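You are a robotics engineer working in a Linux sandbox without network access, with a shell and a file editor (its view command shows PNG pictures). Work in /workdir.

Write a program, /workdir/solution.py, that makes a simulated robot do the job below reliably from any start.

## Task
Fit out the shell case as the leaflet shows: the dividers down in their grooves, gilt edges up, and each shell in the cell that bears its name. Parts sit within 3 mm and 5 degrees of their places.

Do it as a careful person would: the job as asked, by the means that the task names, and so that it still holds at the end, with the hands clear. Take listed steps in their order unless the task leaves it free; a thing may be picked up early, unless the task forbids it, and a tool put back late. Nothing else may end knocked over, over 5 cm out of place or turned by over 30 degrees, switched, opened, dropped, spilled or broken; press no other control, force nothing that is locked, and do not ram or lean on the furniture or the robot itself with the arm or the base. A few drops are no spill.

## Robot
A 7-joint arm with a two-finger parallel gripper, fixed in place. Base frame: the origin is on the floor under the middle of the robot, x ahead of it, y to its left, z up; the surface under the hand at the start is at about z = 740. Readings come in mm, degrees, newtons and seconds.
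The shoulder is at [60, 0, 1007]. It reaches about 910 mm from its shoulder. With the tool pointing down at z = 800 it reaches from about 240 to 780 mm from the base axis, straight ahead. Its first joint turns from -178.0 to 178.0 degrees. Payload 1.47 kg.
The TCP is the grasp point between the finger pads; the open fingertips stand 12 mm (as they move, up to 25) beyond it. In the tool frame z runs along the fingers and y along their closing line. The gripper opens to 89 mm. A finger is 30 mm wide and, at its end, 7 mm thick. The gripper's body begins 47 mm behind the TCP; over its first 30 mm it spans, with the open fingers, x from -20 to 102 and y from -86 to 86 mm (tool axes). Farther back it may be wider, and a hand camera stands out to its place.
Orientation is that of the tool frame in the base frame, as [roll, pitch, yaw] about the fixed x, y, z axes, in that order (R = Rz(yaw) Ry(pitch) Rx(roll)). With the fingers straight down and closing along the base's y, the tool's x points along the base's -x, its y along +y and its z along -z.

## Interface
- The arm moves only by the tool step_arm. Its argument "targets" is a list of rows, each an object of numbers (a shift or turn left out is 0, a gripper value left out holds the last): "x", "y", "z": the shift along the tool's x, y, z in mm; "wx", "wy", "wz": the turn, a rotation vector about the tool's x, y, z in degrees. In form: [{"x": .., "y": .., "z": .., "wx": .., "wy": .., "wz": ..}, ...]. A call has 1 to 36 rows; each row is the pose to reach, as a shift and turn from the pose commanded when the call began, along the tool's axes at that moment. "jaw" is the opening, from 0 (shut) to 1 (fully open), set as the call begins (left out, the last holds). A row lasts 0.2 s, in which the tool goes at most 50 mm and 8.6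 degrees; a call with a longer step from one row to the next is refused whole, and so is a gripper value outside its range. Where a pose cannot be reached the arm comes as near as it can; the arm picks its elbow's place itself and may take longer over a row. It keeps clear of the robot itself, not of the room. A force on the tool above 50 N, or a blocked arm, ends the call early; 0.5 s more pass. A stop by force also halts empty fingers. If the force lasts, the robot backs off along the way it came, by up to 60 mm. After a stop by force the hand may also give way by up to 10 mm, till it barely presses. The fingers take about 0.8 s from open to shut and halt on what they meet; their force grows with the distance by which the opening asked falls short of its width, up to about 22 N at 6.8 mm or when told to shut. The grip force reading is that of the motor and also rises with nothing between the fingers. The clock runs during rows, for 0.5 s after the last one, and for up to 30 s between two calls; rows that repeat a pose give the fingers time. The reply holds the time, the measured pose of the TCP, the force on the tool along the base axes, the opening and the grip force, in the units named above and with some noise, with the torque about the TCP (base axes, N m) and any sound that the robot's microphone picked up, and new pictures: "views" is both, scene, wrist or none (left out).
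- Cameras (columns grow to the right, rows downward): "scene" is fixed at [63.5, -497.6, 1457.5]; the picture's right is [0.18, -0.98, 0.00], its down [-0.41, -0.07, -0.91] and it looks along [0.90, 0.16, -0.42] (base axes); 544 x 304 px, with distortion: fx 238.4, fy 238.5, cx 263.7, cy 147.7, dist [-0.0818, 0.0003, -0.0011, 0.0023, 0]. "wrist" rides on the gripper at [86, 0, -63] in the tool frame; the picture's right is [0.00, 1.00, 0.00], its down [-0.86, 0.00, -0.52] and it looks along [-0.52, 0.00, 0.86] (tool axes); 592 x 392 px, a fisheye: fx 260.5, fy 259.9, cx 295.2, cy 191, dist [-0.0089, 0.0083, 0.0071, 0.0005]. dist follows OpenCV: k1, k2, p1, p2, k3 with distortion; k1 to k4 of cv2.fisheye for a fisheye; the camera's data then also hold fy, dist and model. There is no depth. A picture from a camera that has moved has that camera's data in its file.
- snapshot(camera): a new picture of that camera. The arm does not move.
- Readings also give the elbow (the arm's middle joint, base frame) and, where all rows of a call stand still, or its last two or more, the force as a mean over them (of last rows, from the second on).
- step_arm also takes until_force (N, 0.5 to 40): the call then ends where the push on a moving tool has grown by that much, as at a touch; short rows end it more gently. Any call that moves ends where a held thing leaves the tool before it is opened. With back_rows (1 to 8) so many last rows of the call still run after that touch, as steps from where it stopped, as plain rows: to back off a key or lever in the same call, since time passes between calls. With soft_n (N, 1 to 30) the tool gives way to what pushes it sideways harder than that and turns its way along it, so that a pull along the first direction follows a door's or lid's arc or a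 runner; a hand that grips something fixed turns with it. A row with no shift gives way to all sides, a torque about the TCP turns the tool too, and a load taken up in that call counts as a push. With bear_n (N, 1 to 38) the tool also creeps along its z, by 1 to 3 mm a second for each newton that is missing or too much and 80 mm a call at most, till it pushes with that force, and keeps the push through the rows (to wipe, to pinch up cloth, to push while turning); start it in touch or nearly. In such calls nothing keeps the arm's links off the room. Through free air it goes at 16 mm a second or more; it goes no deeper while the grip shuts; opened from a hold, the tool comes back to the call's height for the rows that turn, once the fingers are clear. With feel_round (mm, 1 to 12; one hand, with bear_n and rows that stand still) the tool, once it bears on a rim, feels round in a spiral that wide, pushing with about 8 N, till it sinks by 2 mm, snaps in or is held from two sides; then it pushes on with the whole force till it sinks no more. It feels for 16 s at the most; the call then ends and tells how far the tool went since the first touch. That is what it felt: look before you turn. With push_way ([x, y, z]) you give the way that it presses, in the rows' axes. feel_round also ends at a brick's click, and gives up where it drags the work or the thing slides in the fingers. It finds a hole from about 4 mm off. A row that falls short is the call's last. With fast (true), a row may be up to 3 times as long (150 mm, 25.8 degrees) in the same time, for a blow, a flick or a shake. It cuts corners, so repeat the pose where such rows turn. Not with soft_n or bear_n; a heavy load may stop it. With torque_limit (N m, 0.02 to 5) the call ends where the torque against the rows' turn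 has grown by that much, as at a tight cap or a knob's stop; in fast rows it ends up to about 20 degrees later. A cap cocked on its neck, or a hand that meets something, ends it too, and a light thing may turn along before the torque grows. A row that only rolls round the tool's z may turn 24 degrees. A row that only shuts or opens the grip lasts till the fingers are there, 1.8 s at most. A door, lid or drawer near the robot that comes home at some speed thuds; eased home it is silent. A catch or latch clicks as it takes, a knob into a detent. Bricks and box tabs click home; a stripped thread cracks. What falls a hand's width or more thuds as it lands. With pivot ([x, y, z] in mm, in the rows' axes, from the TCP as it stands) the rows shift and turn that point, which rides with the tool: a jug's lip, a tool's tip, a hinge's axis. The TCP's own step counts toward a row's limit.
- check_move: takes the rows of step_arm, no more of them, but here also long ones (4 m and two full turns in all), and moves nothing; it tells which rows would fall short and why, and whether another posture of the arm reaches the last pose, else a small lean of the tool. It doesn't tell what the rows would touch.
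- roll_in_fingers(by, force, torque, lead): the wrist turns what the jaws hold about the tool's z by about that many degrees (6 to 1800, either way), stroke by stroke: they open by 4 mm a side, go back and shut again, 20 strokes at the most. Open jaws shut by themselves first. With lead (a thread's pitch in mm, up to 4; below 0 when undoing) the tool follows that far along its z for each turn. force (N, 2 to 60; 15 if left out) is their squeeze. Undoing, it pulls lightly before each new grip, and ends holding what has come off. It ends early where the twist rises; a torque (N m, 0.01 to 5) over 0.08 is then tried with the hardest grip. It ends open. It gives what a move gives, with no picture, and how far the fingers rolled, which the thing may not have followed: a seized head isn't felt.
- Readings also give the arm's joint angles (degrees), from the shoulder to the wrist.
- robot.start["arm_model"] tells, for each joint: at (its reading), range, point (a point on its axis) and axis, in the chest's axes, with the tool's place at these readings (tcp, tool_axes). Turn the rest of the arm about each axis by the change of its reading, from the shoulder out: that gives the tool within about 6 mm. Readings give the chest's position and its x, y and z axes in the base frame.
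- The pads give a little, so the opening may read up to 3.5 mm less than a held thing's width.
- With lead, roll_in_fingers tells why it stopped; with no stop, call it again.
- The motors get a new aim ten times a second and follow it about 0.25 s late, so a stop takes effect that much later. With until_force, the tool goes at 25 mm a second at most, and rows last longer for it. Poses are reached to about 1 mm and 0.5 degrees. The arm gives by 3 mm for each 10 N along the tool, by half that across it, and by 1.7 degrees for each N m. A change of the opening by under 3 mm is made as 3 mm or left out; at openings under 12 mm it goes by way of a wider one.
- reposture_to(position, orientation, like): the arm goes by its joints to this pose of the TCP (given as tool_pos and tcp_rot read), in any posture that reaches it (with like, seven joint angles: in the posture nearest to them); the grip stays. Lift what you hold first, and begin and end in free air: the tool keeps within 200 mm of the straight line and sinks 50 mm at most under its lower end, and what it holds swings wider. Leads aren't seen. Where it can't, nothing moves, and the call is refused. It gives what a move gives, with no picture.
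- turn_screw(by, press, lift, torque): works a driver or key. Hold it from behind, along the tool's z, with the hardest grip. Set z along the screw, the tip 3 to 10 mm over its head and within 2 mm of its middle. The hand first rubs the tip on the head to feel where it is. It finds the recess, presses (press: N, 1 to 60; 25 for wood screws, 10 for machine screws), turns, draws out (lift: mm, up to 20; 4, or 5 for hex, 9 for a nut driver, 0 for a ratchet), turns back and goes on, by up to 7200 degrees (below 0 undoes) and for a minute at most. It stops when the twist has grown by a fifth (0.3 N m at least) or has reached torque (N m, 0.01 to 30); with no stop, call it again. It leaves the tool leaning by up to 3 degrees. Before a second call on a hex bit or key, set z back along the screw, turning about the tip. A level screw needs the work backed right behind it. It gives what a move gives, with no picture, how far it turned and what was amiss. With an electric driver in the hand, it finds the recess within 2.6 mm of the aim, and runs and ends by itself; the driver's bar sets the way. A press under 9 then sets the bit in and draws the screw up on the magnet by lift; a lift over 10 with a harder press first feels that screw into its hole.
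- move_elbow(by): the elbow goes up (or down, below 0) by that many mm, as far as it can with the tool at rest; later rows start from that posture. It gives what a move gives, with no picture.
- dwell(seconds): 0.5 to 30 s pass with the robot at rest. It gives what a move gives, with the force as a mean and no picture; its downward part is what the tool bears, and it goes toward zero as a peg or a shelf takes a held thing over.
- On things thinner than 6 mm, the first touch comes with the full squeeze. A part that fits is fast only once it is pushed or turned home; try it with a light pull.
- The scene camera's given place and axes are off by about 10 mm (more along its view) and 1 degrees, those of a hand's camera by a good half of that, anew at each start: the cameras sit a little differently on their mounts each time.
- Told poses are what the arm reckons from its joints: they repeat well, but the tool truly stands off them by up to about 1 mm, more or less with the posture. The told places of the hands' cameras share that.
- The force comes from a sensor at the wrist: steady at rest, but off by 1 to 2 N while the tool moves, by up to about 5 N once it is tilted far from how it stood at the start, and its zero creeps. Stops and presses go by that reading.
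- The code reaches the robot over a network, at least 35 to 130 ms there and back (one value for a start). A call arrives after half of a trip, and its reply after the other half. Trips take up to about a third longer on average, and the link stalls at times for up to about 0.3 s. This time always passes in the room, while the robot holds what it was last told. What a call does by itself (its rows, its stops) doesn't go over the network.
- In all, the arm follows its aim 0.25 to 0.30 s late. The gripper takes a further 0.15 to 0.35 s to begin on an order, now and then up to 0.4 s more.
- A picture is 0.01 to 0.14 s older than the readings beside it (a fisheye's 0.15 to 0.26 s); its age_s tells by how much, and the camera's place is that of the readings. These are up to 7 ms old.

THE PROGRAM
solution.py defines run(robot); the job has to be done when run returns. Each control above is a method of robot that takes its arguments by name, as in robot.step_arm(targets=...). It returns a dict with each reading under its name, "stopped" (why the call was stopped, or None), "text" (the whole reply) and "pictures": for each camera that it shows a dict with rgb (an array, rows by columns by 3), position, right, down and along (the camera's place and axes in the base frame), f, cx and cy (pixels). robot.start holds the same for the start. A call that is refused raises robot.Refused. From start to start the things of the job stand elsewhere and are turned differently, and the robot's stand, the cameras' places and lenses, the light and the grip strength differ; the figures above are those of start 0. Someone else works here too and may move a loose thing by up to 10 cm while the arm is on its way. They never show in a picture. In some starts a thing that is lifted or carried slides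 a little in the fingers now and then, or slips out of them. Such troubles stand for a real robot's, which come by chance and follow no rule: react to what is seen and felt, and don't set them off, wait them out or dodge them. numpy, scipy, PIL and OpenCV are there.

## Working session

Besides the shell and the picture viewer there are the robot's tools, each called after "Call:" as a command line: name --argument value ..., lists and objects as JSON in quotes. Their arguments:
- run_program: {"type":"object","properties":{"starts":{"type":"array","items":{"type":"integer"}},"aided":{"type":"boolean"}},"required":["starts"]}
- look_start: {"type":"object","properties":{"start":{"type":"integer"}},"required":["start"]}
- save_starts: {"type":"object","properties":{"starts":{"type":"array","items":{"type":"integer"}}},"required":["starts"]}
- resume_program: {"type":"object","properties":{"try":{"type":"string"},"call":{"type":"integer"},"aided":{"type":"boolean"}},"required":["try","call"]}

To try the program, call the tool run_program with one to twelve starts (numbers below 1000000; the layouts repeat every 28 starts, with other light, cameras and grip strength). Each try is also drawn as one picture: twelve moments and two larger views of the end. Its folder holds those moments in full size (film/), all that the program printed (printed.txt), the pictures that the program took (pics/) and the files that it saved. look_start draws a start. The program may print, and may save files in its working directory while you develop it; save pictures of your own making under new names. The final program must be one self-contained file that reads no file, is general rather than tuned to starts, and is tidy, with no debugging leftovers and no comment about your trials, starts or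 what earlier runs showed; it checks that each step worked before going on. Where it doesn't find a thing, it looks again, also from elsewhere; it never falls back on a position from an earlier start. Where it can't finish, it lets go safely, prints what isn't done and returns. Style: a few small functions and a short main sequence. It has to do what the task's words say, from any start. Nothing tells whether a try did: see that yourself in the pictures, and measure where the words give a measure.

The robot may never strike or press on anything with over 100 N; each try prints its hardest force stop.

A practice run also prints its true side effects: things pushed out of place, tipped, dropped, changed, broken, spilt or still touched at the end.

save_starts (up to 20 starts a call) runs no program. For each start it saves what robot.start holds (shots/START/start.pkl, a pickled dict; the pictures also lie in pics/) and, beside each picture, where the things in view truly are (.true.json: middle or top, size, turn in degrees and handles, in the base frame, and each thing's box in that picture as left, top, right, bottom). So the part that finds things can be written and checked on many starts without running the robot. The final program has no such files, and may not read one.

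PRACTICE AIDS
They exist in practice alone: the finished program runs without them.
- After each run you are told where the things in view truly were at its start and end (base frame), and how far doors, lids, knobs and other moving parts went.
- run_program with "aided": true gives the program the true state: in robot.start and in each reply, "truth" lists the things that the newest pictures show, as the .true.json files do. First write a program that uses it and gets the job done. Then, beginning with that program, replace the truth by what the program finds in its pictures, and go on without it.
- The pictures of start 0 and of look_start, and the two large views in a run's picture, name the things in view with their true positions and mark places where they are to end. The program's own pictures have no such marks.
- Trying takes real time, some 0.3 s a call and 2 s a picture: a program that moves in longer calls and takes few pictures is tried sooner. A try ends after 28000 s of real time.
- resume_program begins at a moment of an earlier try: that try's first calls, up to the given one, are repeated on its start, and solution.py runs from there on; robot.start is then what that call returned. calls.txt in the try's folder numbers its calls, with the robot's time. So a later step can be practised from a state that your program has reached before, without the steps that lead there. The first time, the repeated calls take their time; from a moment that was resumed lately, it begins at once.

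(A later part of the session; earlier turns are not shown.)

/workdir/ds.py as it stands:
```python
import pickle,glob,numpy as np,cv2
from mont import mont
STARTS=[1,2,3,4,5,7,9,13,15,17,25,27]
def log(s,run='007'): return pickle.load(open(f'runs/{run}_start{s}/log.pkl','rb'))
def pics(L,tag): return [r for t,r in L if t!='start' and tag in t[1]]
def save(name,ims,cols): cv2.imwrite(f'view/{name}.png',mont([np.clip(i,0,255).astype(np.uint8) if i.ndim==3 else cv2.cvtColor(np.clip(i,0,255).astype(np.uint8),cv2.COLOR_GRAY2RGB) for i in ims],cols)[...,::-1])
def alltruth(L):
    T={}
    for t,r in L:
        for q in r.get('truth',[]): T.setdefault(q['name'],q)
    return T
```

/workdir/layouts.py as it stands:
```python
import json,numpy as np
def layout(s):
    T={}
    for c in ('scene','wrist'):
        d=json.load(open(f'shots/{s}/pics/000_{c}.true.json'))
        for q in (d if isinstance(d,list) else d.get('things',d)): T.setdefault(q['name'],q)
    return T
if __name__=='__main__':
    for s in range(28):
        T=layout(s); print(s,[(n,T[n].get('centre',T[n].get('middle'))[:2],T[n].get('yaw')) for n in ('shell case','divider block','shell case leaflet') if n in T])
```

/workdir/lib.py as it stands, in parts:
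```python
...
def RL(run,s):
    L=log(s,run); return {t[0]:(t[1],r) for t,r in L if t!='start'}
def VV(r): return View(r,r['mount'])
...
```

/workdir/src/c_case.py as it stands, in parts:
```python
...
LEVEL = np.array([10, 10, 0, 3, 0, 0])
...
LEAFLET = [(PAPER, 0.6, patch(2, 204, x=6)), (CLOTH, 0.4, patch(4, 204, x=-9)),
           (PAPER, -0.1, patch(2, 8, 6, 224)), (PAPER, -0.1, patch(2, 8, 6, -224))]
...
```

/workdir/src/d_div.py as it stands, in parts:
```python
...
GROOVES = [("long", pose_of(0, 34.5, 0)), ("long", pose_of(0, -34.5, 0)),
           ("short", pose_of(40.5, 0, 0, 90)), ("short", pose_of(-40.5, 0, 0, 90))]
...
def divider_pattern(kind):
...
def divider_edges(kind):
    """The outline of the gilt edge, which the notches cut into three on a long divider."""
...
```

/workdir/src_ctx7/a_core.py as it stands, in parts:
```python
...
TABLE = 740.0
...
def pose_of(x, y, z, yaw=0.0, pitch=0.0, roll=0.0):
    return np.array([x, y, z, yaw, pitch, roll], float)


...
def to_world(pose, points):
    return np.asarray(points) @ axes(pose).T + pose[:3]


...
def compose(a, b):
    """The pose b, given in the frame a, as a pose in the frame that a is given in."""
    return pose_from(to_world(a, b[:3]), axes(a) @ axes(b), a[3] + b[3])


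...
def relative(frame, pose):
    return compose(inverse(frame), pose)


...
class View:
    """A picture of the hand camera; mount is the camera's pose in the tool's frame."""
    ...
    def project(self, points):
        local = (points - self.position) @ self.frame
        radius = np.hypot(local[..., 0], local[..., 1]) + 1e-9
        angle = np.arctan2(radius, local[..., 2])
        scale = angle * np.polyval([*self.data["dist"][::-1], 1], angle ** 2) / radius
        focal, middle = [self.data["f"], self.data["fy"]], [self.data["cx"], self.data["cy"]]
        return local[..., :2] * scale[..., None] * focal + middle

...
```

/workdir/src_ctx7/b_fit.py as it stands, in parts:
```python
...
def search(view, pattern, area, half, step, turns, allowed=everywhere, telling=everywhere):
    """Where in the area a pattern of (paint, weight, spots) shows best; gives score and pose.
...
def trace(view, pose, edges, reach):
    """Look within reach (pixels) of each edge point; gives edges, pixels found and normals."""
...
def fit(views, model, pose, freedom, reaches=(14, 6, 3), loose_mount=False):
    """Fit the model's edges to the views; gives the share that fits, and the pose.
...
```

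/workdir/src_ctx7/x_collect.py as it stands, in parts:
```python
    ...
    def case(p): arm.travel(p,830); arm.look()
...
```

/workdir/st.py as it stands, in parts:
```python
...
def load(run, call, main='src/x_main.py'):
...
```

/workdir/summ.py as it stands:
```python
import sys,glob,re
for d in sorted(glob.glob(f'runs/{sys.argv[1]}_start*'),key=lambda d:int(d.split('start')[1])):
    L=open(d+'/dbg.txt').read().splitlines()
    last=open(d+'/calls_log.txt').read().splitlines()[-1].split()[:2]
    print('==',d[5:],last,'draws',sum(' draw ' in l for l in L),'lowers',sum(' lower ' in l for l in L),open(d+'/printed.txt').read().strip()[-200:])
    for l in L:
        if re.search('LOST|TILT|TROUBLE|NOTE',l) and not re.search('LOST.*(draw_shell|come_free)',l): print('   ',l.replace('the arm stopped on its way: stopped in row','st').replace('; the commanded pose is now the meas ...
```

```bash
cd /workdir && for s in 305 304 308 311 309 303; do echo == $s; grep -E 'held|seated|pressed|lower \(0, 0\)|TROUBLE' runs/036_start$s/dbg.txt | cut -c1-120 | head -24; done; for r in 027 032; do python summ.py $r | grep == | cut -c1-70; done
```

```text
== 305
69 held [ 1.1 -0.1  0.  -0.  -0.  -0. ] 6.0
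73   lower (0, 0) 0.0 [0.2, 0.0, 0.3] [-0.11, 0.01, 0.01]
110 held [ 0.4 -0.1  0.   0.  -0.  -0. ] 6.0
113   lower (0, 0) 27.5 [-0.2, -0.1, 0.1] [0.06, -0.02, 0.0]
123   lower (0, 0) 27.3 [0.1, -0.3, 0.2] [0.05, 0.03, 0.01]
135 TROUBLE the divider does not go into its groove
154 pressed -0.1
154 seated [-0.7 -0.6  0.   0.1 -0.   0. ]
179 held [ 0.5 -0.2  0.   0.1 -0.  -0. ] 6.0
183   lower (0, 0) -0.6 [0.4, -0.1, 0.3] [-0.02, 0.0, 0.0]
197 pressed -0.1
197 seated [-0.1 -0.1  0.   0.2 -0.   0. ]
221 held [-0.6 -0.2 -0.   0.  -0.   0. ] 6.0
224   lower (0, 0) 25.4 [-0.1, 0.3, -0.2] [-0.01, -0.02, 0.01]
263 held [ 0.1 -0.2  0.   0.  -0.  -0. ] 6.0
266   lower (0, 0) 27.8 [-0.1, -0.2, 0.0] [0.01, -0.01, 0.0]
276   lower (0, 0) 27.7 [-0.1, 0.0, -0.1] [0.0, -0.02, 0.0]
288 TROUBLE the divider does not go into its groove
329 held [-0.7 -0.2 -0.   0.1 -0.   0. ] 6.0
332   lower (0, 0) 29.0 [-0.3, -0.1, 0.7] [-0.02, -0.05, -0.04]
342   lower (0, 0) 29.0 [-0.1, -0.2, 0.6] [0.01, -0.09, -0.01]
354 TROUBLE the divider does not go into its groove
381 TROUBLE there is no short divider in the rack
== 304
60 held [-0.2 -0.1 -0.   0.  -0.   0. ] 6.0
64   lower (0, 0) -0.3 [-1.1, -0.5, 0.5] [0.05, -0.18, -0.03]
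80 pressed -0.7
80 seated [-0.   0.1  0.   0.  -0.   0. ]
104 held [-0.  -0.1  0.   0.  -0.  -0. ] 6.0
108   lower (0, 0) -0.0 [1.1, -0.3, -0.5] [0.07, 0.15, 0.02]
120 pressed -0.8
120 seated [-0.2 -0.   0.  -0.  -0.   0. ]
145 held [ 0.1  0.   0.   0.  -0.   0. ] 6.0
148   lower (0, 0) 25.6 [-0.3, -0.4, 0.5] [-0.03, 0.1, -0.06]
158   lower (0, 0) 26.0 [-0.4, -0.3, 0.4] [-0.02, 0.05, -0.06]
170 TROUBLE the divider does not go into its groove
202 held [ 0.3  0.  -0.  -0.   0.   0. ] 6.0
205   lower (0, 0) 27.1 [-0.1, -0.3, 0.5] [0.0, 0.03, -0.03]
220 pressed -0.4
220 seated [-0.   0.6  0.  -0.  -0.   0. ]
247 held [-0.1  0.  -0.  -0.  -0.   0. ] 6.0
251   lower (0, 0) -0.1 [0.1, -0.4, 0.8] [0.0, 0.05, 0.0]
265 pressed -0.4
265 seated [ 0.3  0.5  0.   0.  -0.   0. ]
595 pressed -0.8
602 pressed -0.5
674 pressed -0.4
681 pressed -0.6
== 308
63 held [ 1.  -0.   0.   0.1 -0.   0. ] 6.0
67   lower (0, 0) 0.1 [0.8, 1.3, -0.2] [-0.05, 0.19, 0.02]
106 held [-0.2  0.2 -0.   0.1 -0.  -0. ] 6.0
109   lower (0, 0) 27.6 [1.5, 0.9, -0.3] [-0.18, 0.22, 0.09]
119   lower (0, 0) 27.7 [1.4, 0.8, -0.6] [-0.05, 0.22, 0.08]
131 TROUBLE the divider does not go into its groove
150 pressed -0.2
150 seated [-0.5 -0.4  0.  -0.1 -0.   0. ]
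179 held [ 1.  -0.   0.   0.2 -0.  -0. ] 6.0
182   lower (0, 0) 22.4 [2.2, 0.6, -1.5] [-0.03, 0.2, 0.1]
199 pressed 0.0
199 seated [ 0.1  0.6  0.   0.  -0.   0. ]
226 held [ 0.3 -0.2 -0.   0.2 -0.  -0. ] 6.0
229   lower (0, 0) 26.4 [1.7, -0.3, -1.0] [0.07, 0.08, -0.03]
254 pressed -0.0
254 seated [ 0.9 -0.4  0.  -0.2 -0.   0. ]
281 held [ 0.2  0.1  0.  -0.  -0.  -0. ] 6.0
285   lower (0, 0) -0.1 [0.8, 0.1, 0.1] [0.01, 0.07, 0.01]
297 pressed 0.0
297 seated [-0.1  0.3  0.   0.2 -0.   0. ]
618 pressed -0.1
626 pressed -0.1
== 311
74 held [ 0.4  0.2 -0.  -0.2 -0.   0. ] 5.9
77   lower (0, 0) 25.7 [0.2, 0.5, -0.2] [-0.02, -0.04, 0.04]
98 pressed -0.3
98 seated [-0.   0.1  0.  -0.  -0.   0. ]
123 held [-0.7  0.3  0.  -0.1 -0.   0. ] 5.9
127   lower (0, 0) 0.9 [0.2, 0.0, 0.5] [-0.01, 0.02, 0.01]
141 pressed -0.4
141 seated [ 0.2  0.3  0.  -0.1 -0.   0. ]
165 held [-0.4  0.1 -0.  -0.1 -0.  -0. ] 5.9
168   lower (0, 0) 27.0 [-0.4, 0.0, 0.6] [-0.02, -0.03, -0.01]
178   lower (0, 0) 24.7 [-0.6, -0.7, 0.2] [-0.02, -0.04, -0.05]
221 held [-0.4  0.  -0.   0.  -0.  -0. ] 5.9
224   lower (0, 0) 28.2 [0.0, -0.3, 0.5] [0.07, -0.05, 0.02]
234   lower (0, 0) 28.1 [-0.2, -0.1, 0.4] [0.01, -0.03, 0.01]
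246 TROUBLE the divider does not go into its groove
263 pressed -0.3
263 seated [-0.5  0.4  0.  -0.  -0.   0. ]
289 held [ 0.3 -0.1 -0.   0.  -0.   0. ] 5.9
292   lower (0, 0) 26.4 [0.0, 0.5, 0.5] [-0.03, 0.05, -0.03]
307 pressed -0.5
307 seated [-0.3  0.3  0.   0.1 -0.   0. ]
589 pressed -0.5
596 pressed -0.5
== 309
61 held [-0.2 -0.1  0.  -0.1 -0.  -0. ] 6.0
65   lower (0, 0) 0.7 [0.3, 0.2, 0.1] [-0.05, 0.03, -0.02]
77 pressed -0.4
77 seated [-0.2 -0.2  0.   0.3 -0.   0. ]
104 held [ 0.  -0.3  0.   0.1 -0.   0. ] 6.0
108   lower (0, 0) 0.2 [0.1, -0.3, 0.0] [0.0, -0.03, 0.02]
124 pressed -0.4
124 seated [ 0.1 -0.2 -0.  -0.2 -0.   0. ]
153 held [ 0.3 -0.1 -0.   0.   0.   0. ] 6.0
157   lower (0, 0) 1.9 [0.4, 0.1, -0.1] [-0.04, 0.07, 0.05]
169 pressed -0.3
169 seated [-0.3 -0.2  0.   0.1 -0.   0. ]
196 held [-0.3 -0.1 -0.   0.  -0.  -0. ] 6.0
199   lower (0, 0) 28.0 [0.9, 0.2, -0.5] [-0.02, 0.11, 0.04]
209   lower (0, 0) 27.4 [0.9, 0.0, -0.2] [-0.03, 0.13, 0.07]
230 pressed -0.3
230 seated [ 0.4 -0.1  0.   0.3 -0.   0. ]
504 TROUBLE the arm stopped on its way: stopped in row 4: the held thing left the tool; the commanded pose is now the me
625 pressed -0.2
632 pressed -0.2
== 303
66 held [ 0.6  0.1  0.   0.  -0.   0. ] 5.9
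70   lower (0, 0) -1.0 [0.4, 0.3, 0.1] [-0.02, 0.01, 0.02]
84 pressed 0.6
84 seated [-0.5 -0.2  0.   0.2 -0.   0. ]
109 held [ 1.  -0.  -0.  -0.1 -0.   0. ] 5.9
112   lower (0, 0) 26.3 [0.1, -0.1, -0.8] [0.04, 0.02, 0.0]
127 pressed 0.5
127 seated [ 0.4 -0.7  0.   0.  -0.   0. ]
150 held [ 0.8  0.  -0.   0.  -0.  -0. ] 5.9
154   lower (0, 0) -0.7 [-0.1, 0.0, 0.0] [-0.01, -0.11, 0.0]
166 pressed 0.8
166 seated [ 0.   0.1  0.  -0.2 -0.   0. ]
189 held [ 0.6  0.1  0.   0.  -0.   0. ] 5.9
193   lower (0, 0) -1.0 [-0.2, -0.5, 0.1] [0.03, -0.05, 0.01]
212 held [ 1.  0.  0.  0. -0.  0.] 5.9
216   lower (0, 0) -0.1 [0.4, -0.4, 0.4] [0.06, 0.1, 0.0]
235 held [ 0.  -0.   0.   0.1 -0.  -0. ] 5.9
238   lower (0, 0) 25.1 [-0.2, -0.2, -0.7] [0.02, -0.02, -0.01]
255 pressed 1.0
255 seated [ 0.4  0.3  0.  -0.2 -0.   0. ]
291 TROUBLE the arm stopped on its way: stopped in row 6: the held thing left the tool; the commanded pose is now the me
631 pressed 0.8
638 pressed 0.7
== 027_start114 ['1043', '1638.9'] draws 3 lowers 20 Not done: ['the t
== 027_start116 ['1737', '2788.1'] draws 9 lowers 28 Not done: ['the s
== 027_start118 ['168', '249.1'] draws 0 lowers 0 Not done: the rack i
== 027_start119 ['691', '1066.1'] draws 3 lowers 4 Done.
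== 027_start120 ['633', '980.4'] draws 1 lowers 25 Done.
== 027_start121 ['938', '1634.2'] draws 26 lowers 7 Not done: ['the co
== 027_start122 ['1007', '1531.7'] draws 0 lowers 15 Not done: ['the c
== 027_start123 ['704', '1081.3'] draws 11 lowers 9 Done.
== 027_start124 ['692', '1070.3'] draws 1 lowers 23 Not done: ['the ar
== 027_start126 ['754', '1232.7'] draws 10 lowers 8 Done.
== 027_start128 ['780', '1203.2'] draws 1 lowers 9 Not done: ['the cow
== 027_start129 ['733', '1110.8'] draws 2 lowers 29 Done.
== 032_start118 ['513', '769.2'] draws 0 lowers 16 
== 032_start119 ['359', '579.4'] draws 0 lowers 4 
== 032_start120 ['380', '613.6'] draws 0 lowers 9 
== 032_start123 ['429', '650.5'] draws 0 lowers 16 
== 032_start126 ['377', '621.4'] draws 0 lowers 4 
== 032_start129 ['447', '704.6'] draws 0 lowers 21 
```

```bash
cd /workdir && cat lib.py st.py cl.py; ls runs/036_start307/pics | head -30; diff <(cat src_ctx6/d_div.py) src/d_div.py
```

```text
import glob
for f in sorted(glob.glob('src/[a-w]_*.py')): exec(compile(open(f).read(),f,'exec'))
from ds import *
np.set_printoptions(precision=2,suppress=True,linewidth=200)
Z=np.zeros(6)
def tpose(r,name,z=None):
    t=[q for q in r['truth'] if name in q['name']][0]
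    return pose_of(*t['centre'][:2],t['centre'][2] if z is None else z,t['yaw'])
def dbg(*a): print(*a)
def RL(run,s):
    L=log(s,run); return {t[0]:(t[1],r) for t,r in L if t!='start'}
def VV(r): return View(r,r['mount'])
def draw(v,pts,col=(255,0,0),im=None,k=2):
    if im is None: im=cv2.resize(np.clip(v.rgb,0,255).astype(np.uint8),None,fx=k,fy=k,interpolation=cv2.INTER_CUBIC)
    for p in v.project(np.array(pts)): cv2.circle(im,(int(round((p[0]+.5)*k-.5)),int(round((p[1]+.5)*k-.5))),1,col,-1)
    return im
import pickle, numpy as np, sys
def load(run, call, main='src/x_main.py'):
    import glob
    src=''.join(open(f).read() for f in sorted(glob.glob('src/[a-w]_*.py')))+open(main).read()
    G={}; exec(compile(src,'sol','exec'),G); G['dbg']=lambda *a: print(*a); G['PEEK']=lambda *a:None
    st=pickle.load(open(f'runs/{run}/states.pkl','rb'))[call]
    b=G['Bench'].__new__(G['Bench']); b.fallen=set(); b.in_hand=None
    for k,v in st.items():
        if k=='shells': b.shells={q:np.array(v[q.name]) for q in G['SHELLS'] if q.name in v}
        elif k in('fallen','in_hand','mount'): pass
        else: setattr(b,k,np.array(v) if isinstance(v,list) else v)
    G['S']={q.name.split()[0]:q for q in G['SHELLS']}
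    return G,b
np.set_printoptions(precision=1, suppress=True, linewidth=200)
import sys,re
run,a,b=sys.argv[1],int(sys.argv[2]),int(sys.argv[3])
for l in open(f'runs/{run}/calls_log.txt'):
    n=int(l.split()[0])
    if a<=n<=b:
        l=re.sub(r'(\w+>)+(\w+>\w+)',r'\2',l.strip()); l=l.replace(', ',' ').replace('stopped in row','st').replace("{}","").replace('until_force','uf')
        if len(sys.argv)<5: l=re.sub(r' j \[[^\]]*\]','',l)
        print(l[:200])
000_scene.json
000_scene.png
000_wrist.json
000_wrist.png
004_wrist.json
004_wrist.png
009_wrist.json
009_wrist.png
014_wrist.json
014_wrist.png
019_wrist.json
019_wrist.png
024_wrist.json
024_wrist.png
026_wrist.json
026_wrist.png
029_wrist.json
029_wrist.png
031_wrist.json
031_wrist.png
035_wrist.json
035_wrist.png
040_wrist.json
040_wrist.png
045_wrist.json
045_wrist.png
050_wrist.json
050_wrist.png
055_wrist.json
055_wrist.png
8c8
< DIVIDER_GAP, SLOT_PITCH = 28.0, 48.0
---
> DIVIDER_GAP, SLOT_PITCH, RACK = 28.0, 48.0, (90, 100)
```

```bash
cd /workdir && python - <<'EOF'
import pickle,numpy as np
np.set_printoptions(precision=2,suppress=True,linewidth=200)
for s in (305,311):
    S=pickle.load(open(f'runs/036_start{s}/states.pkl','rb')); last=None
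    for k,v in S.items():
        if v['case'] is not None and v['case']!=last and k<360: print(s,k,np.array(v['case'])[[0,1,3]],end=' | '); last=v['case']
    print(np.array(v['mount']))
EOF
python cl.py 036_start305 66 114 j | cut -c1-190
```

```text
305 11 [510. 200.  88.] | 305 43 [508.71 199.58 270.74] | 305 47 [508.57 199.6  270.78] | 305 70 [508.82 199.63 270.8 ] | 305 80 [508.4  199.35 270.77] | 305 111 [508.9  199.57 270.84] | 305 149 [508.69 199.43 270.73] | 305 159 [508.82 199.65 270.75] | 305 180 [508.58 199.73 270.82] | 305 192 [508.48 199.52 270.76] | 305 202 [508.59 199.62 270.74] | 305 222 [508.66 199.03 270.84] | 305 234 [508.75 199.65 270.74] | 305 264 [508.59 199.39 270.79] | 305 300 [508.86 199.27 270.73] | 305 330 [508.68 199.37 270.81] | [ 80.87   1.29  55.81 -89.89  -0.21 148.43]
311 25 [380.  70.  96.] | 311 50 [388.24  73.93  94.18] | 311 54 [387.79  74.14  94.17] | 311 75 [387.75  73.36  94.12] | 311 91 [388.1   73.95  94.14] | 311 105 [387.87  73.87  94.2 ] | 311 124 [387.76  73.85  94.12] | 311 136 [388.12  74.16  94.21] | 311 148 [388.05  73.94  94.14] | 311 166 [388.24  74.57  94.13] | 311 190 [388.07  74.5   94.16] | 311 222 [388.16  74.86  94.16] | 311 258 [388.15  74.6   94.16] | 311 268 [388.08  74.62  94.2 ] | 311 290 [388.29  73.98  94.22] | 311 302 [388.27  74.57  94.21] | 311 339 [388.33  74.53  94.14] | 311 350 [387.9   74.69  94.11] | [ 92.97   3.75  70.59 -89.91   0.41 149.3 ]
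66 111.7 aim_divider>travel [552.7 282.4 853.7 66.0 12.5 -0.1] e [-0.9 1.0 -0.5 -0.1] F [0.1 0.0 -0.3] [-0.01 0.02 0.0] g 6.0 27.2 j [8 21 21 114 0 36 -39] 
67 113.5 aim_divider>travel [542.3 196.2 828.0 90.8 25.1 -0.3] e [-0.8 0.7 -1.0 0.0] F [0.1 -0.1 -0.4] [0.01 0.01 0.0] g 6.0 26.8 j [-18 22 35 123 22 35 -94] 
68 115.1 aim_divider>travel [542.9 196.1 825.0 90.8 25.1 -0.2] e [-0.2 0.6 0.0 0.0] F [-0.1 -0.1 -0.4] [0.0 0.0 -0.01] g 6.0 27.2 j [-18 22 35 122 21 35 -94] 
69 116.1 aim_divider>look [542.9 196.2 825.0 90.8 25.1 -0.2] e [-0.2 0.5 0.0 0.0] F [-0.1 -0.2 -0.4] [0.01 -0.01 -0.01] g 6.0 26.8 j [-18 22 35 122 21 35 -94] 
70 117.3 fit_divider>aim_divider [542.6 195.3 812.1 90.8 25.1 -0.2] e [-0.7 0.9 -0.9 -0.0] F [-0.3 0.0 -0.3] [-0.01 -0.04 -0.03] g 6.0 27.5 j [-18 24 34 123 21 33 -94] 
71 118.2 fit_divider>lower_divider [542.7 195.1 812.4 90.8 25.1 -0.2] e [-0.6 0.7 -0.6 -0.0] F [-0.2 -0.1 -0.3] [0.01 -0.04 -0.02] g 6.0 26.9 j [-18 24 34 123 21 33 -94] 
72 122.8 fit_divider>lower_divider [543.1 194.9 792.9 90.8 25.1 -0.2] e [-0.2 0.5 -0.1 -0.0] F [0.0 -0.1 -0.3] [0.0 -0.01 -0.01] g 6.0 27.2 j [-17 26 34 123 20 30 -95] {'uf': 2.2}
73 126.3 fit_divider>lower_divider [543.2 194.5 780.0 90.8 24.9 -0.3] e [-0.1 0.1 1.0 -0.0] F [0.2 0.0 0.3] [-0.11 0.01 0.01] g 6.0 27.3 j [-17 28 33 123 20 29 -95] {'uf': 2.2} st 14: the fo
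74 127.8 fit_divider>open_to [542.9 194.7 780.0 90.6 25.2 0.3] e [-0.4 0.3 0.0 -0.2] F [0.1 0.0 -0.2] [0.01 0.02 0.0] g 14.0 0.0 j [-17 28 33 123 20 29 -95] {'jaw': 0.15730337078651685}
75 129.0 fit_divider>withdraw [542.9 194.8 814.0 90.6 25.2 0.2] e [-0.4 0.4 0.0 -0.2] F [-0.4 0.0 -0.4] [0.01 -0.05 -0.02] g 14.0 0.0 j [-18 24 34 122 21 34 -94] 
76 131.0 fit_divider>open_to [543.1 194.5 813.9 90.6 25.2 0.2] e [-0.2 0.1 -0.1 -0.2] F [0.0 -0.1 0.0] [-0.01 0.0 -0.01] g 88.8 0.0 j [-18 24 34 122 21 34 -94] {'jaw': 1.0}
77 131.9 look_from>travel [542.6 194.8 850.4 90.6 25.1 0.1] e [-0.7 0.4 0.4 -0.2] F [0.0 0.0 -0.2] [-0.02 0.01 -0.01] g 88.8 0.0 j [-20 19 36 122 22 39 -93] 
78 134.5 look_from>travel [447.1 171.9 886.8 23.8 15.0 -0.1] e [-0.7 -0.6 -0.1 -0.2] F [0.1 -0.1 -0.1] [0.01 0.03 0.01] g 88.8 0.1 j [-16 -14 41 148 18 29 -13] 
79 135.6 look_from>look [447.5 172.2 887.0 24.0 14.9 -0.1] e [-0.1 -0.1 0.1 0.1] F [0.0 -0.2 0.1] [0.03 0.01 0.01] g 88.8 0.0 j [-16 -14 41 147 18 29 -13] 
80 138.7 look_from>travel [541.7 432.5 907.2 41.7 25.1 0.3] e [-0.2 0.3 0.6 -0.2] F [0.2 -0.1 -0.1] [0.0 0.03 0.01] g 88.8 0.0 j [4 29 42 105 -35 30 23] 
81 140.5 look_from>look [541.7 432.5 907.2 41.7 25.1 0.3] e [-0.2 0.2 0.4 -0.1] F [0.1 0.0 -0.1] [-0.01 0.01 0.0] g 88.8 0.0 j [4 29 42 105 -35 30 23] 
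82 141.8 look_from>travel [537.6 410.0 886.9 40.6 25.1 0.2] e [-0.4 0.4 0.3 0.0] F [0.1 -0.1 0.1] [-0.01 0.02 -0.01] g 88.8 0.0 j [3 28 40 110 -36 26 25] 
83 142.9 look_from>look [537.5 410.4 886.9 40.6 25.0 0.2] e [-0.4 0.7 0.2 0.0] F [0.1 -0.1 0.1] [-0.01 0.03 0.0] g 88.8 0.0 j [3 28 40 110 -36 26 25] 
84 144.7 look_from>travel [541.0 432.4 906.4 41.6 25.0 0.3] e [-0.9 0.2 -0.2 -0.3] F [0.1 0.0 0.2] [-0.02 0.03 0.0] g 88.8 0.0 j [5 29 41 105 -35 30 24] 
85 145.7 look_from>look [541.1 432.0 906.4 41.6 25.0 0.2] e [-0.6 -0.3 -0.1 -0.2] F [0.0 -0.2 0.1] [0.0 0.01 0.0] g 88.8 0.0 j [5 29 41 106 -35 30 24] 
86 147.0 look_from>travel [538.0 409.8 937.1 40.8 25.2 -0.3] e [-0.0 0.2 0.5 0.2] F [0.1 -0.1 0.1] [-0.01 0.02 0.0] g 88.8 0.0 j [0 23 45 109 -30 32 20] 
87 148.1 look_from>look [537.8 410.1 936.7 40.9 25.1 -0.2] e [-0.2 0.4 -0.0 0.2] F [0.1 0.2 -0.1] [-0.04 0.02 -0.01] g 88.8 0.0 j [0 23 45 109 -30 32 20] 
88 149.7 look_from>travel [541.9 432.7 907.3 42.1 24.9 -0.0] e [-0.0 0.5 0.7 0.2] F [0.1 0.2 0.4] [-0.07 0.02 -0.02] g 88.8 0.1 j [5 29 41 105 -35 31 23] 
89 150.8 look_from>look [541.5 432.1 906.4 42.1 24.9 -0.0] e [-0.4 -0.3 -0.4 0.1] F [0.2 0.0 0.3] [-0.02 0.04 0.0] g 88.8 0.0 j [5 29 41 105 -35 30 23] 
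90 152.1 look_from>travel [586.3 466.5 891.9 41.6 24.8 0.1] e [0.5 -0.0 -0.7 -0.0] F [0.2 0.0 0.3] [-0.01 0.03 0.01] g 88.8 0.1 j [12 40 36 90 -37 35 22] 
91 153.1 look_from>travel [583.9 454.6 863.9 41.1 24.9 0.0] e [-0.4 -0.0 -0.3 0.2] F [0.2 0.0 0.1] [-0.01 0.02 -0.02] g 88.8 0.0 j [12 40 34 94 -39 31 24] 
92 154.9 look_from>travel [538.7 409.9 850.6 40.6 24.9 -0.0] e [0.7 0.3 0.6 0.0] F [0.0 -0.1 0.2] [-0.02 0.01 -0.01] g 88.8 0.1 j [6 31 36 111 -42 22 29] 
93 156.6 look_from>travel [538.1 410.0 846.7 40.6 24.9 -0.0] e [0.1 0.4 0.1 0.0] F [0.0 -0.1 0.1] [-0.01 0.0 -0.01] g 88.8 0.0 j [7 32 35 111 -42 22 30] 
94 157.6 look_from>look [538.2 410.0 846.8 40.6 24.9 -0.0] e [0.1 0.3 0.2 0.0] F [0.1 -0.1 0.0] [0.0 0.01 0.0] g 88.8 0.1 j [6 32 35 111 -42 22 30] 
95 160.2 grip_divider>open_to [537.7 409.3 846.8 40.6 24.9 -0.0] e [-0.4 -0.4 0.2 0.0] F [0.0 -0.1 0.0] [0.02 0.0 -0.01] g 50.0 0.1 j [6 32 35 111 -42 22 29] {'jaw': 0.5617977528089888}
96 161.1 look_from>travel [537.5 409.3 849.8 40.7 24.9 -0.0] e [-0.6 -0.4 -0.2 0.1] F [0.2 -0.2 0.3] [-0.01 0.04 0.01] g 50.0 0.1 j [6 31 36 111 -42 22 29] 
97 163.2 look_from>travel [579.1 491.0 849.9 -8.0 25.1 -0.0] e [-0.0 -0.1 -0.1 -0.0] F [0.1 -0.1 -0.1] [0.01 0.02 0.0] g 50.0 0.0 j [38 47 16 73 -42 53 79] 
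98 164.0 look_from>travel [578.9 491.3 840.0 -8.0 25.1 0.1] e [-0.2 0.2 0.0 -0.0] F [0.0 -0.2 0.4] [0.01 0.02 0.02] g 50.0 0.0 j [38 48 15 74 -42 52 80] 
99 165.1 look_from>look [578.6 491.3 839.6 -8.0 25.1 -0.0] e [-0.5 0.2 -0.4 -0.0] F [0.2 -0.3 0.1] [0.02 0.04 0.01] g 50.0 0.1 j [38 48 15 74 -42 52 80] 
100 166.8 grip_divider>open_to [578.6 491.3 839.7 -8.0 25.1 0.1] e [-0.5 0.2 -0.3 -0.0] F [0.0 -0.3 0.1] [0.02 0.01 0.01] g 28.0 0.1 j [38 48 15 74 -42 52 80] {'jaw': 0.3146067415730337}
101 168.4 fetch_divider>grip_divider [579.2 491.3 810.7 -8.0 25.1 0.1] e [0.5 -0.1 0.7 -0.1] F [0.2 -0.2 -0.1] [0.03 0.03 0.02] g 28.0 0.1 j [39 51 14 74 -43 49 82] 
102 171.8 fetch_divider>grip_divider [578.1 490.7 779.1 -7.9 25.1 -0.0] e [-0.6 -0.7 -0.9 0.0] F [0.1 -0.2 0.5] [0.02 0.04 0.0] g 28.0 0.0 j [38 54 15 74 -46 47 84] {'uf': 5}
103 173.5 close_on>open_to [578.2 490.9 779.5 -8.0 25.1 -0.0] e [-0.5 -0.5 -0.5 -0.1] F [0.0 -0.1 0.1] [0.0 0.02 -0.01] g 6.0 27.6 j [38 54 15 74 -46 47 84] {'jaw': 0.0}
104 174.7 attempt>fit_divider [578.3 491.0 794.2 -8.0 25.1 0.1] e [-0.4 -0.4 -0.8 -0.1] F [-0.1 -0.3 -0.2] [0.03 -0.02 0.01] g 6.0 27.0 j [38 52 15 74 -45 48 83] 
105 176.0 attempt>fit_divider [578.0 491.1 829.2 -8.0 25.0 0.0] e [-0.7 -0.3 -0.8 -0.1] F [0.2 -0.2 -0.3] [0.02 0.03 -0.01] g 6.0 27.0 j [38 49 16 74 -44 51 81] 
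106 177.8 aim_divider>travel [570.2 416.7 854.7 16.8 12.5 -0.1] e [0.4 -0.6 -0.0 0.0] F [0.2 -0.2 0.2] [0.0 0.02 -0.01] g 6.0 27.6 j [17 39 30 89 -32 48 43] 
107 180.0 aim_divider>travel [551.4 268.2 854.5 66.2 12.7 0.1] e [-0.5 -1.1 0.3 0.1] F [0.3 -0.1 -0.3] [-0.01 0.05 0.0] g 6.0 27.0 j [-23 30 53 115 -24 39 -24] 
108 181.8 aim_divider>travel [542.5 194.9 829.3 91.0 24.9 0.0] e [-0.5 -0.4 0.3 0.2] F [-0.1 -0.3 -0.4] [0.03 0.0 -0.01] g 6.0 27.1 j [-49 41 67 122 -22 36 -64] 
109 182.6 aim_divider>travel [542.7 195.1 825.5 91.0 25.0 0.1] e [-0.3 -0.2 0.5 0.2] F [0.1 -0.1 -0.1] [-0.01 0.02 0.0] g 6.0 27.2 j [-48 42 66 122 -22 36 -64] 
110 183.7 aim_divider>look [542.7 195.0 825.6 91.0 24.9 0.1] e [-0.2 -0.2 0.5 0.2] F [0.2 -0.1 -0.1] [-0.01 0.03 0.0] g 6.0 27.2 j [-48 42 66 122 -22 36 -64] 
111 184.9 fit_divider>aim_divider [542.9 194.4 812.5 91.0 24.9 0.1] e [-0.4 -0.7 -0.5 0.2] F [0.1 0.0 -0.3] [0.0 0.02 0.01] g 6.0 26.8 j [-47 43 64 122 -23 34 -64] 
112 185.7 fit_divider>lower_divider [542.9 194.4 812.8 91.0 24.9 0.1] e [-0.4 -0.7 -0.2 0.2] F [0.1 -0.1 -0.2] [0.01 0.01 0.0] g 6.0 27.6 j [-47 43 64 122 -23 34 -64] 
113 188.0 fit_divider>lower_divider [543.3 194.5 807.5 91.0 25.1 0.1] e [-0.0 -0.6 14.5 0.2] F [-0.2 -0.1 0.1] [0.06 -0.02 0.0] g 6.0 27.1 j [-46 43 63 122 -24 34 -64] {'uf': 2.2} st 8: the 
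114 188.8 fit_divider>lower_divider [542.4 194.8 809.2 91.0 24.9 0.1] e [-0.3 -0.3 -0.8 0.2] F [-0.1 -0.1 -0.6] [0.0 -0.01 -0.02] g 6.0 27.7 j [-46 43 63 122 -23 34 -64] 
```

```bash
cd /workdir && cat > /tmp/t.py <<'EOF'
from lib import *
import pickle
ims=[]
for s,k,i in ((305,79,0),(305,233,2),(305,299,2),(308,79,0),(311,189,2),(303,203,3)):
    R=RL('036',s); St=pickle.load(open(f'runs/036_start{s}/states.pkl','rb'))
    k=min([q for q in R if 'find_case' in R[q][0]],key=lambda q:abs(q-k))
    v=VV(R[k][1]); case=np.array(St[k+1]['case']); kind,groove=GROOVES[i]; near=compose(case,groove)
    score, rough = search(v, divider_pattern(kind), near, (30, 12), 1.5, np.arange(-3, 3.1, 0.75))
    out=[]
    for start in (rough, near):
        share, pose = fit([v], divider_edges(kind), start, LEVEL, (8, 5, 3)); out.append((round(share,2),relative(near,pose)[[0,1,3]]))
    print(s,k,kind,round(score,2),relative(near,rough)[[0,1,3]],out)
    im=cv2.resize(np.clip(v.rgb,0,255).astype(np.uint8),None,fx=1.6,fy=1.6,interpolation=cv2.INTER_CUBIC); c=(v.project(case[:3])*1.6).astype(int)
    ims.append(im[max(c[1]-250,0):max(c[1]-250,0)+500,max(c[0]-270,0):max(c[0]-270,0)+540])
ims=[cv2.resize(i,(540,500)) for i in ims]
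save('a',ims,3)
EOF
PYTHONPATH=. python /tmp/t.py
```

```text
Traceback (most recent call last):
  File "/tmp/t.py", line 1, in <module>
    from lib import *
  File "/workdir/lib.py", line 2, in <module>
    for f in sorted(glob.glob('src/[a-w]_*.py')): exec(compile(open(f).read(),f,'exec'))
                                                  ~~~~^^^^^^^^^^^^^^^^^^^^^^^^^^^^^^^^^^
  File "src/a_core.py", line 10, in <module>
    import cv2
ModuleNotFoundError: No module named 'cv2'
```

View /workdir/view/a.png

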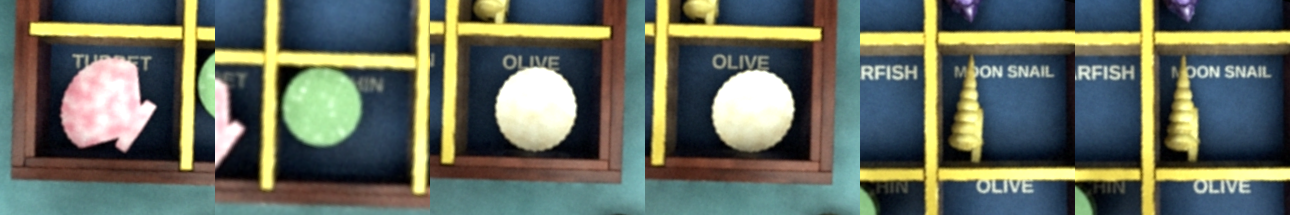

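```bash
cd /workdir && cp /tmp/t.py t.py && python t.py
```

```text
305 79 long 0.96 [0. 0. 0.] [(np.float64(0.67), array([-0.23, -0.64,  0.08])), (np.float64(0.67), array([-0.23, -0.64,  0.08]))]
305 233 short 0.91 [0. 0. 0.] [(np.float64(0.5), array([ 0.23,  0.69, -0.23])), (np.float64(0.5), array([ 0.23,  0.69, -0.23]))]
305 299 short 0.92 [0. 0. 0.] [(np.float64(0.5), array([ 0.3 ,  0.66, -0.12])), (np.float64(0.5), array([ 0.3 ,  0.66, -0.12]))]
308 75 long 0.96 [0. 0. 0.] [(np.float64(0.56), array([ 0.19, -0.59,  0.13])), (np.float64(0.56), array([ 0.19, -0.59,  0.13]))]
311 189 short 0.92 [ 3. -0.  0.] [(np.float64(0.7), array([-1.27, -0.04, -0.21])), (np.float64(0.7), array([-1.27, -0.04, -0.21]))]
303 199 short 0.77 [-10.5   0.    0. ] [(np.float64(0.94), array([-7.7 ,  0.66,  0.06])), (np.float64(0.96), array([0.04, 0.67, 0.07]))]
```

View /workdir/view/a.png

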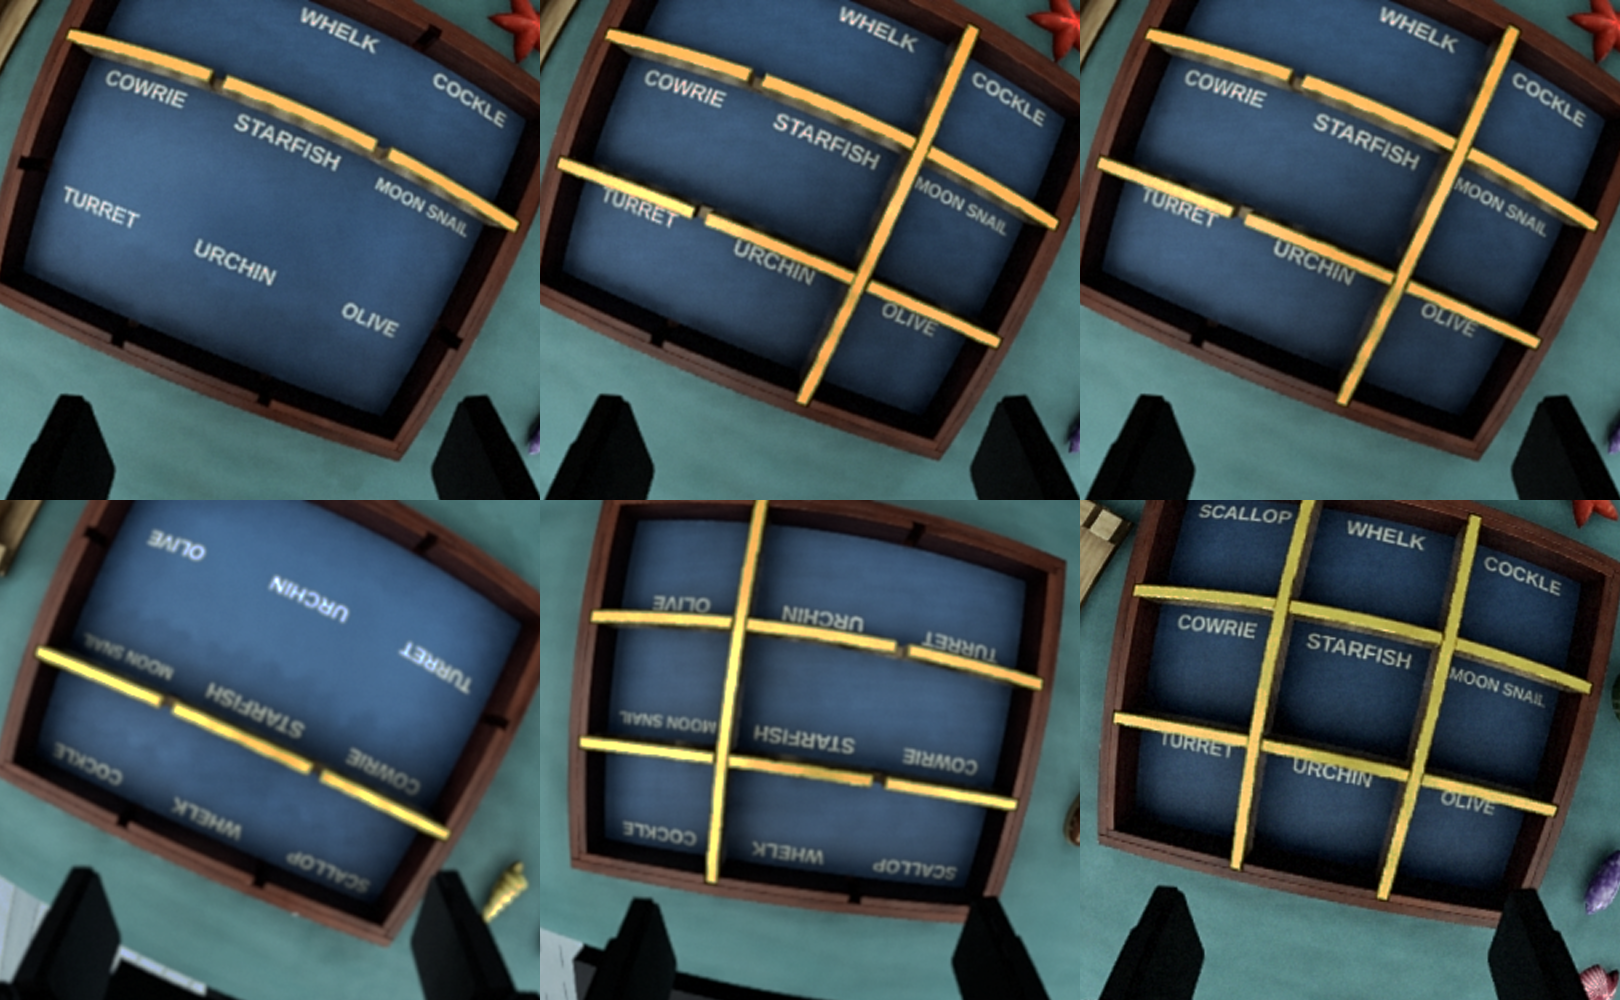

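```bash
cd /workdir && cat > t.py <<'EOF'
from lib import *
import pickle
ims=[]
def show(v,kind,near):
    score, rough = search(v, divider_pattern(kind), near, (30, 12), 1.5, np.arange(-3, 3.1, 0.75))
    share, pose = fit([v], divider_edges(kind), rough, LEVEL, (8, 5, 3))
    E=divider_edges(kind)(None); found,pix,nor=trace(v,pose,E,5)
    m=np.sum((v.project(to_world(pose,found[:,0]))-pix)*nor,1); ex=np.abs(found[:,2,0])>0.5
    print(kind,round(score,2),round(share,2),'ends',m[ex],'sides',m[~ex&(found[:,2,1]>0)].mean().round(2),m[~ex&(found[:,2,1]<0)].mean().round(2),m[~ex].std().round(2),(np.abs(m[~ex])<1).mean().round(2))
for s,k,i in ((305,79,0),(305,233,2),(305,299,2),(308,79,0),(311,189,2),(303,203,3)):
    R=RL('036',s); St=pickle.load(open(f'runs/036_start{s}/states.pkl','rb'))
    k=min([q for q in R if 'find_case' in R[q][0]],key=lambda q:abs(q-k))
    v=VV(R[k][1]); case=np.array(St[k+1]['case']); kind,groove=GROOVES[i]; near=compose(case,groove)
    show(v,kind,near)
R=RL('036',305)
for k in R:
    if k>360: print(k,R[k][0][-4:],end=' '); show(VV(R[k][1]),'short',pose_of(570,396,774,-8)); ims.append(np.clip(VV(R[k][1]).rgb,0,255).astype(np.uint8))
ims=ims[-2:]
R=RL('036',307)
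for k in list(R)[:4]:
    v=View(R[k][1],R[k][1]['mount']); print(k,search(v, LEAFLET, pose_of(820, 100, TABLE), (150, 450), 3, range(-30, 31, 2))); ims.append(np.clip(v.rgb,0,255).astype(np.uint8))
save('a',ims,3)
EOF
python t.py; python - <<'EOF'
import json,glob
for f in sorted(glob.glob('/workdir/shots/*/pics/*wrist*.true.json'))[:0]: print(f)
EOF
grep -n leaflet layouts.py | head -3
```

```text
long 0.96 0.67 ends [-0.87 -0.51 -0.9  -0.89 -0.7  -0.96 -0.33 -0.34 -0.3  -1.26 -1.1  -1.37 -0.34 -0.07 -0.13 -1.13 -1.24 -1.05] sides -0.55 -0.4 0.21 0.97
short 0.91 0.5 ends [-0.25 -0.29 -0.02 -1.18 -1.1  -1.36] sides -0.41 -0.83 0.39 0.78
short 0.92 0.5 ends [-0.11 -0.16 -0.19 -1.79 -1.53 -1.79] sides -0.49 -0.81 0.39 0.88
long 0.96 0.56 ends [ 0.27 -0.49 -0.48 -0.81 -1.21 -0.94  0.5  -0.04 -0.11 -1.53 -1.27 -1.31 -0.63 -0.61 -0.56 -1.4  -1.34 -1.51] sides -1.37 -0.28 0.61 0.56
short 0.92 0.7 ends [-0.05 -0.03 -0.07] sides -1.08 -0.44 0.47 0.69
short 0.77 0.94 ends [-0.02  0.05] sides -0.14 -0.06 0.32 0.96
365 ['find_case', 'look_down', 'look_from', 'look'] short 0.39 1.0 ends [ 0.14 -0.02 -0.13] sides -0.14 -0.12 0.14 1.0
367 ['seek', 'look_down', 'look_from', 'look'] short 0.94 0.86 ends [-0.45 -0.31 -0.28 -0.28 -0.37 -0.45] sides -0.43 -0.48 0.45 0.87
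371 ['racked_dividers', 'look_down', 'look_from', 'look'] short 0.96 0.95 ends [-0.29 -0.27 -0.25 -0.33 -0.3  -0.23] sides -0.49 -0.5 0.35 0.95
375 ['seek', 'look_down', 'look_from', 'look'] short 0.99 0.87 ends [-0.37 -0.19 -0.29 -0.15 -0.39 -0.32] sides -0.77 -0.45 0.32 0.88
377 ['racked_dividers', 'look_down', 'look_from', 'look'] short 0.99 0.5 ends [-1.1  -1.07 -1.06  0.02 -0.33 -0.31] sides -0.74 -0.42 0.3 0.88
379 ['seek', 'look_down', 'look_from', 'look'] short 0.95 0.87 ends [-0.26 -0.22 -0.15 -0.28 -0.26 -0.14] sides -0.66 -0.56 0.33 0.88
381 ['racked_dividers', 'look_down', 'look_from', 'look'] short 0.97 0.5 ends [-1.07 -1.07 -1.09 -0.18 -0.22 -0.22] sides -0.55 -0.53 0.28 0.92
3 (np.float32(0.35141143), array([850., 127., 740.,   2.,   0.,   0.]))
7 (np.float32(0.69838333), array([856., -80., 740.,   2.,   0.,   0.]))
11 (np.float32(0.37185347), array([850., 130., 740.,   2.,   0.,   0.]))
15 (np.float32(0.7074406), array([856., -80., 740.,   2.,   0.,   0.]))
10:        T=layout(s); print(s,[(n,T[n].get('centre',T[n].get('middle'))[:2],T[n].get('yaw')) for n in ('shell case','divider block','shell case leaflet') if n in T])
```

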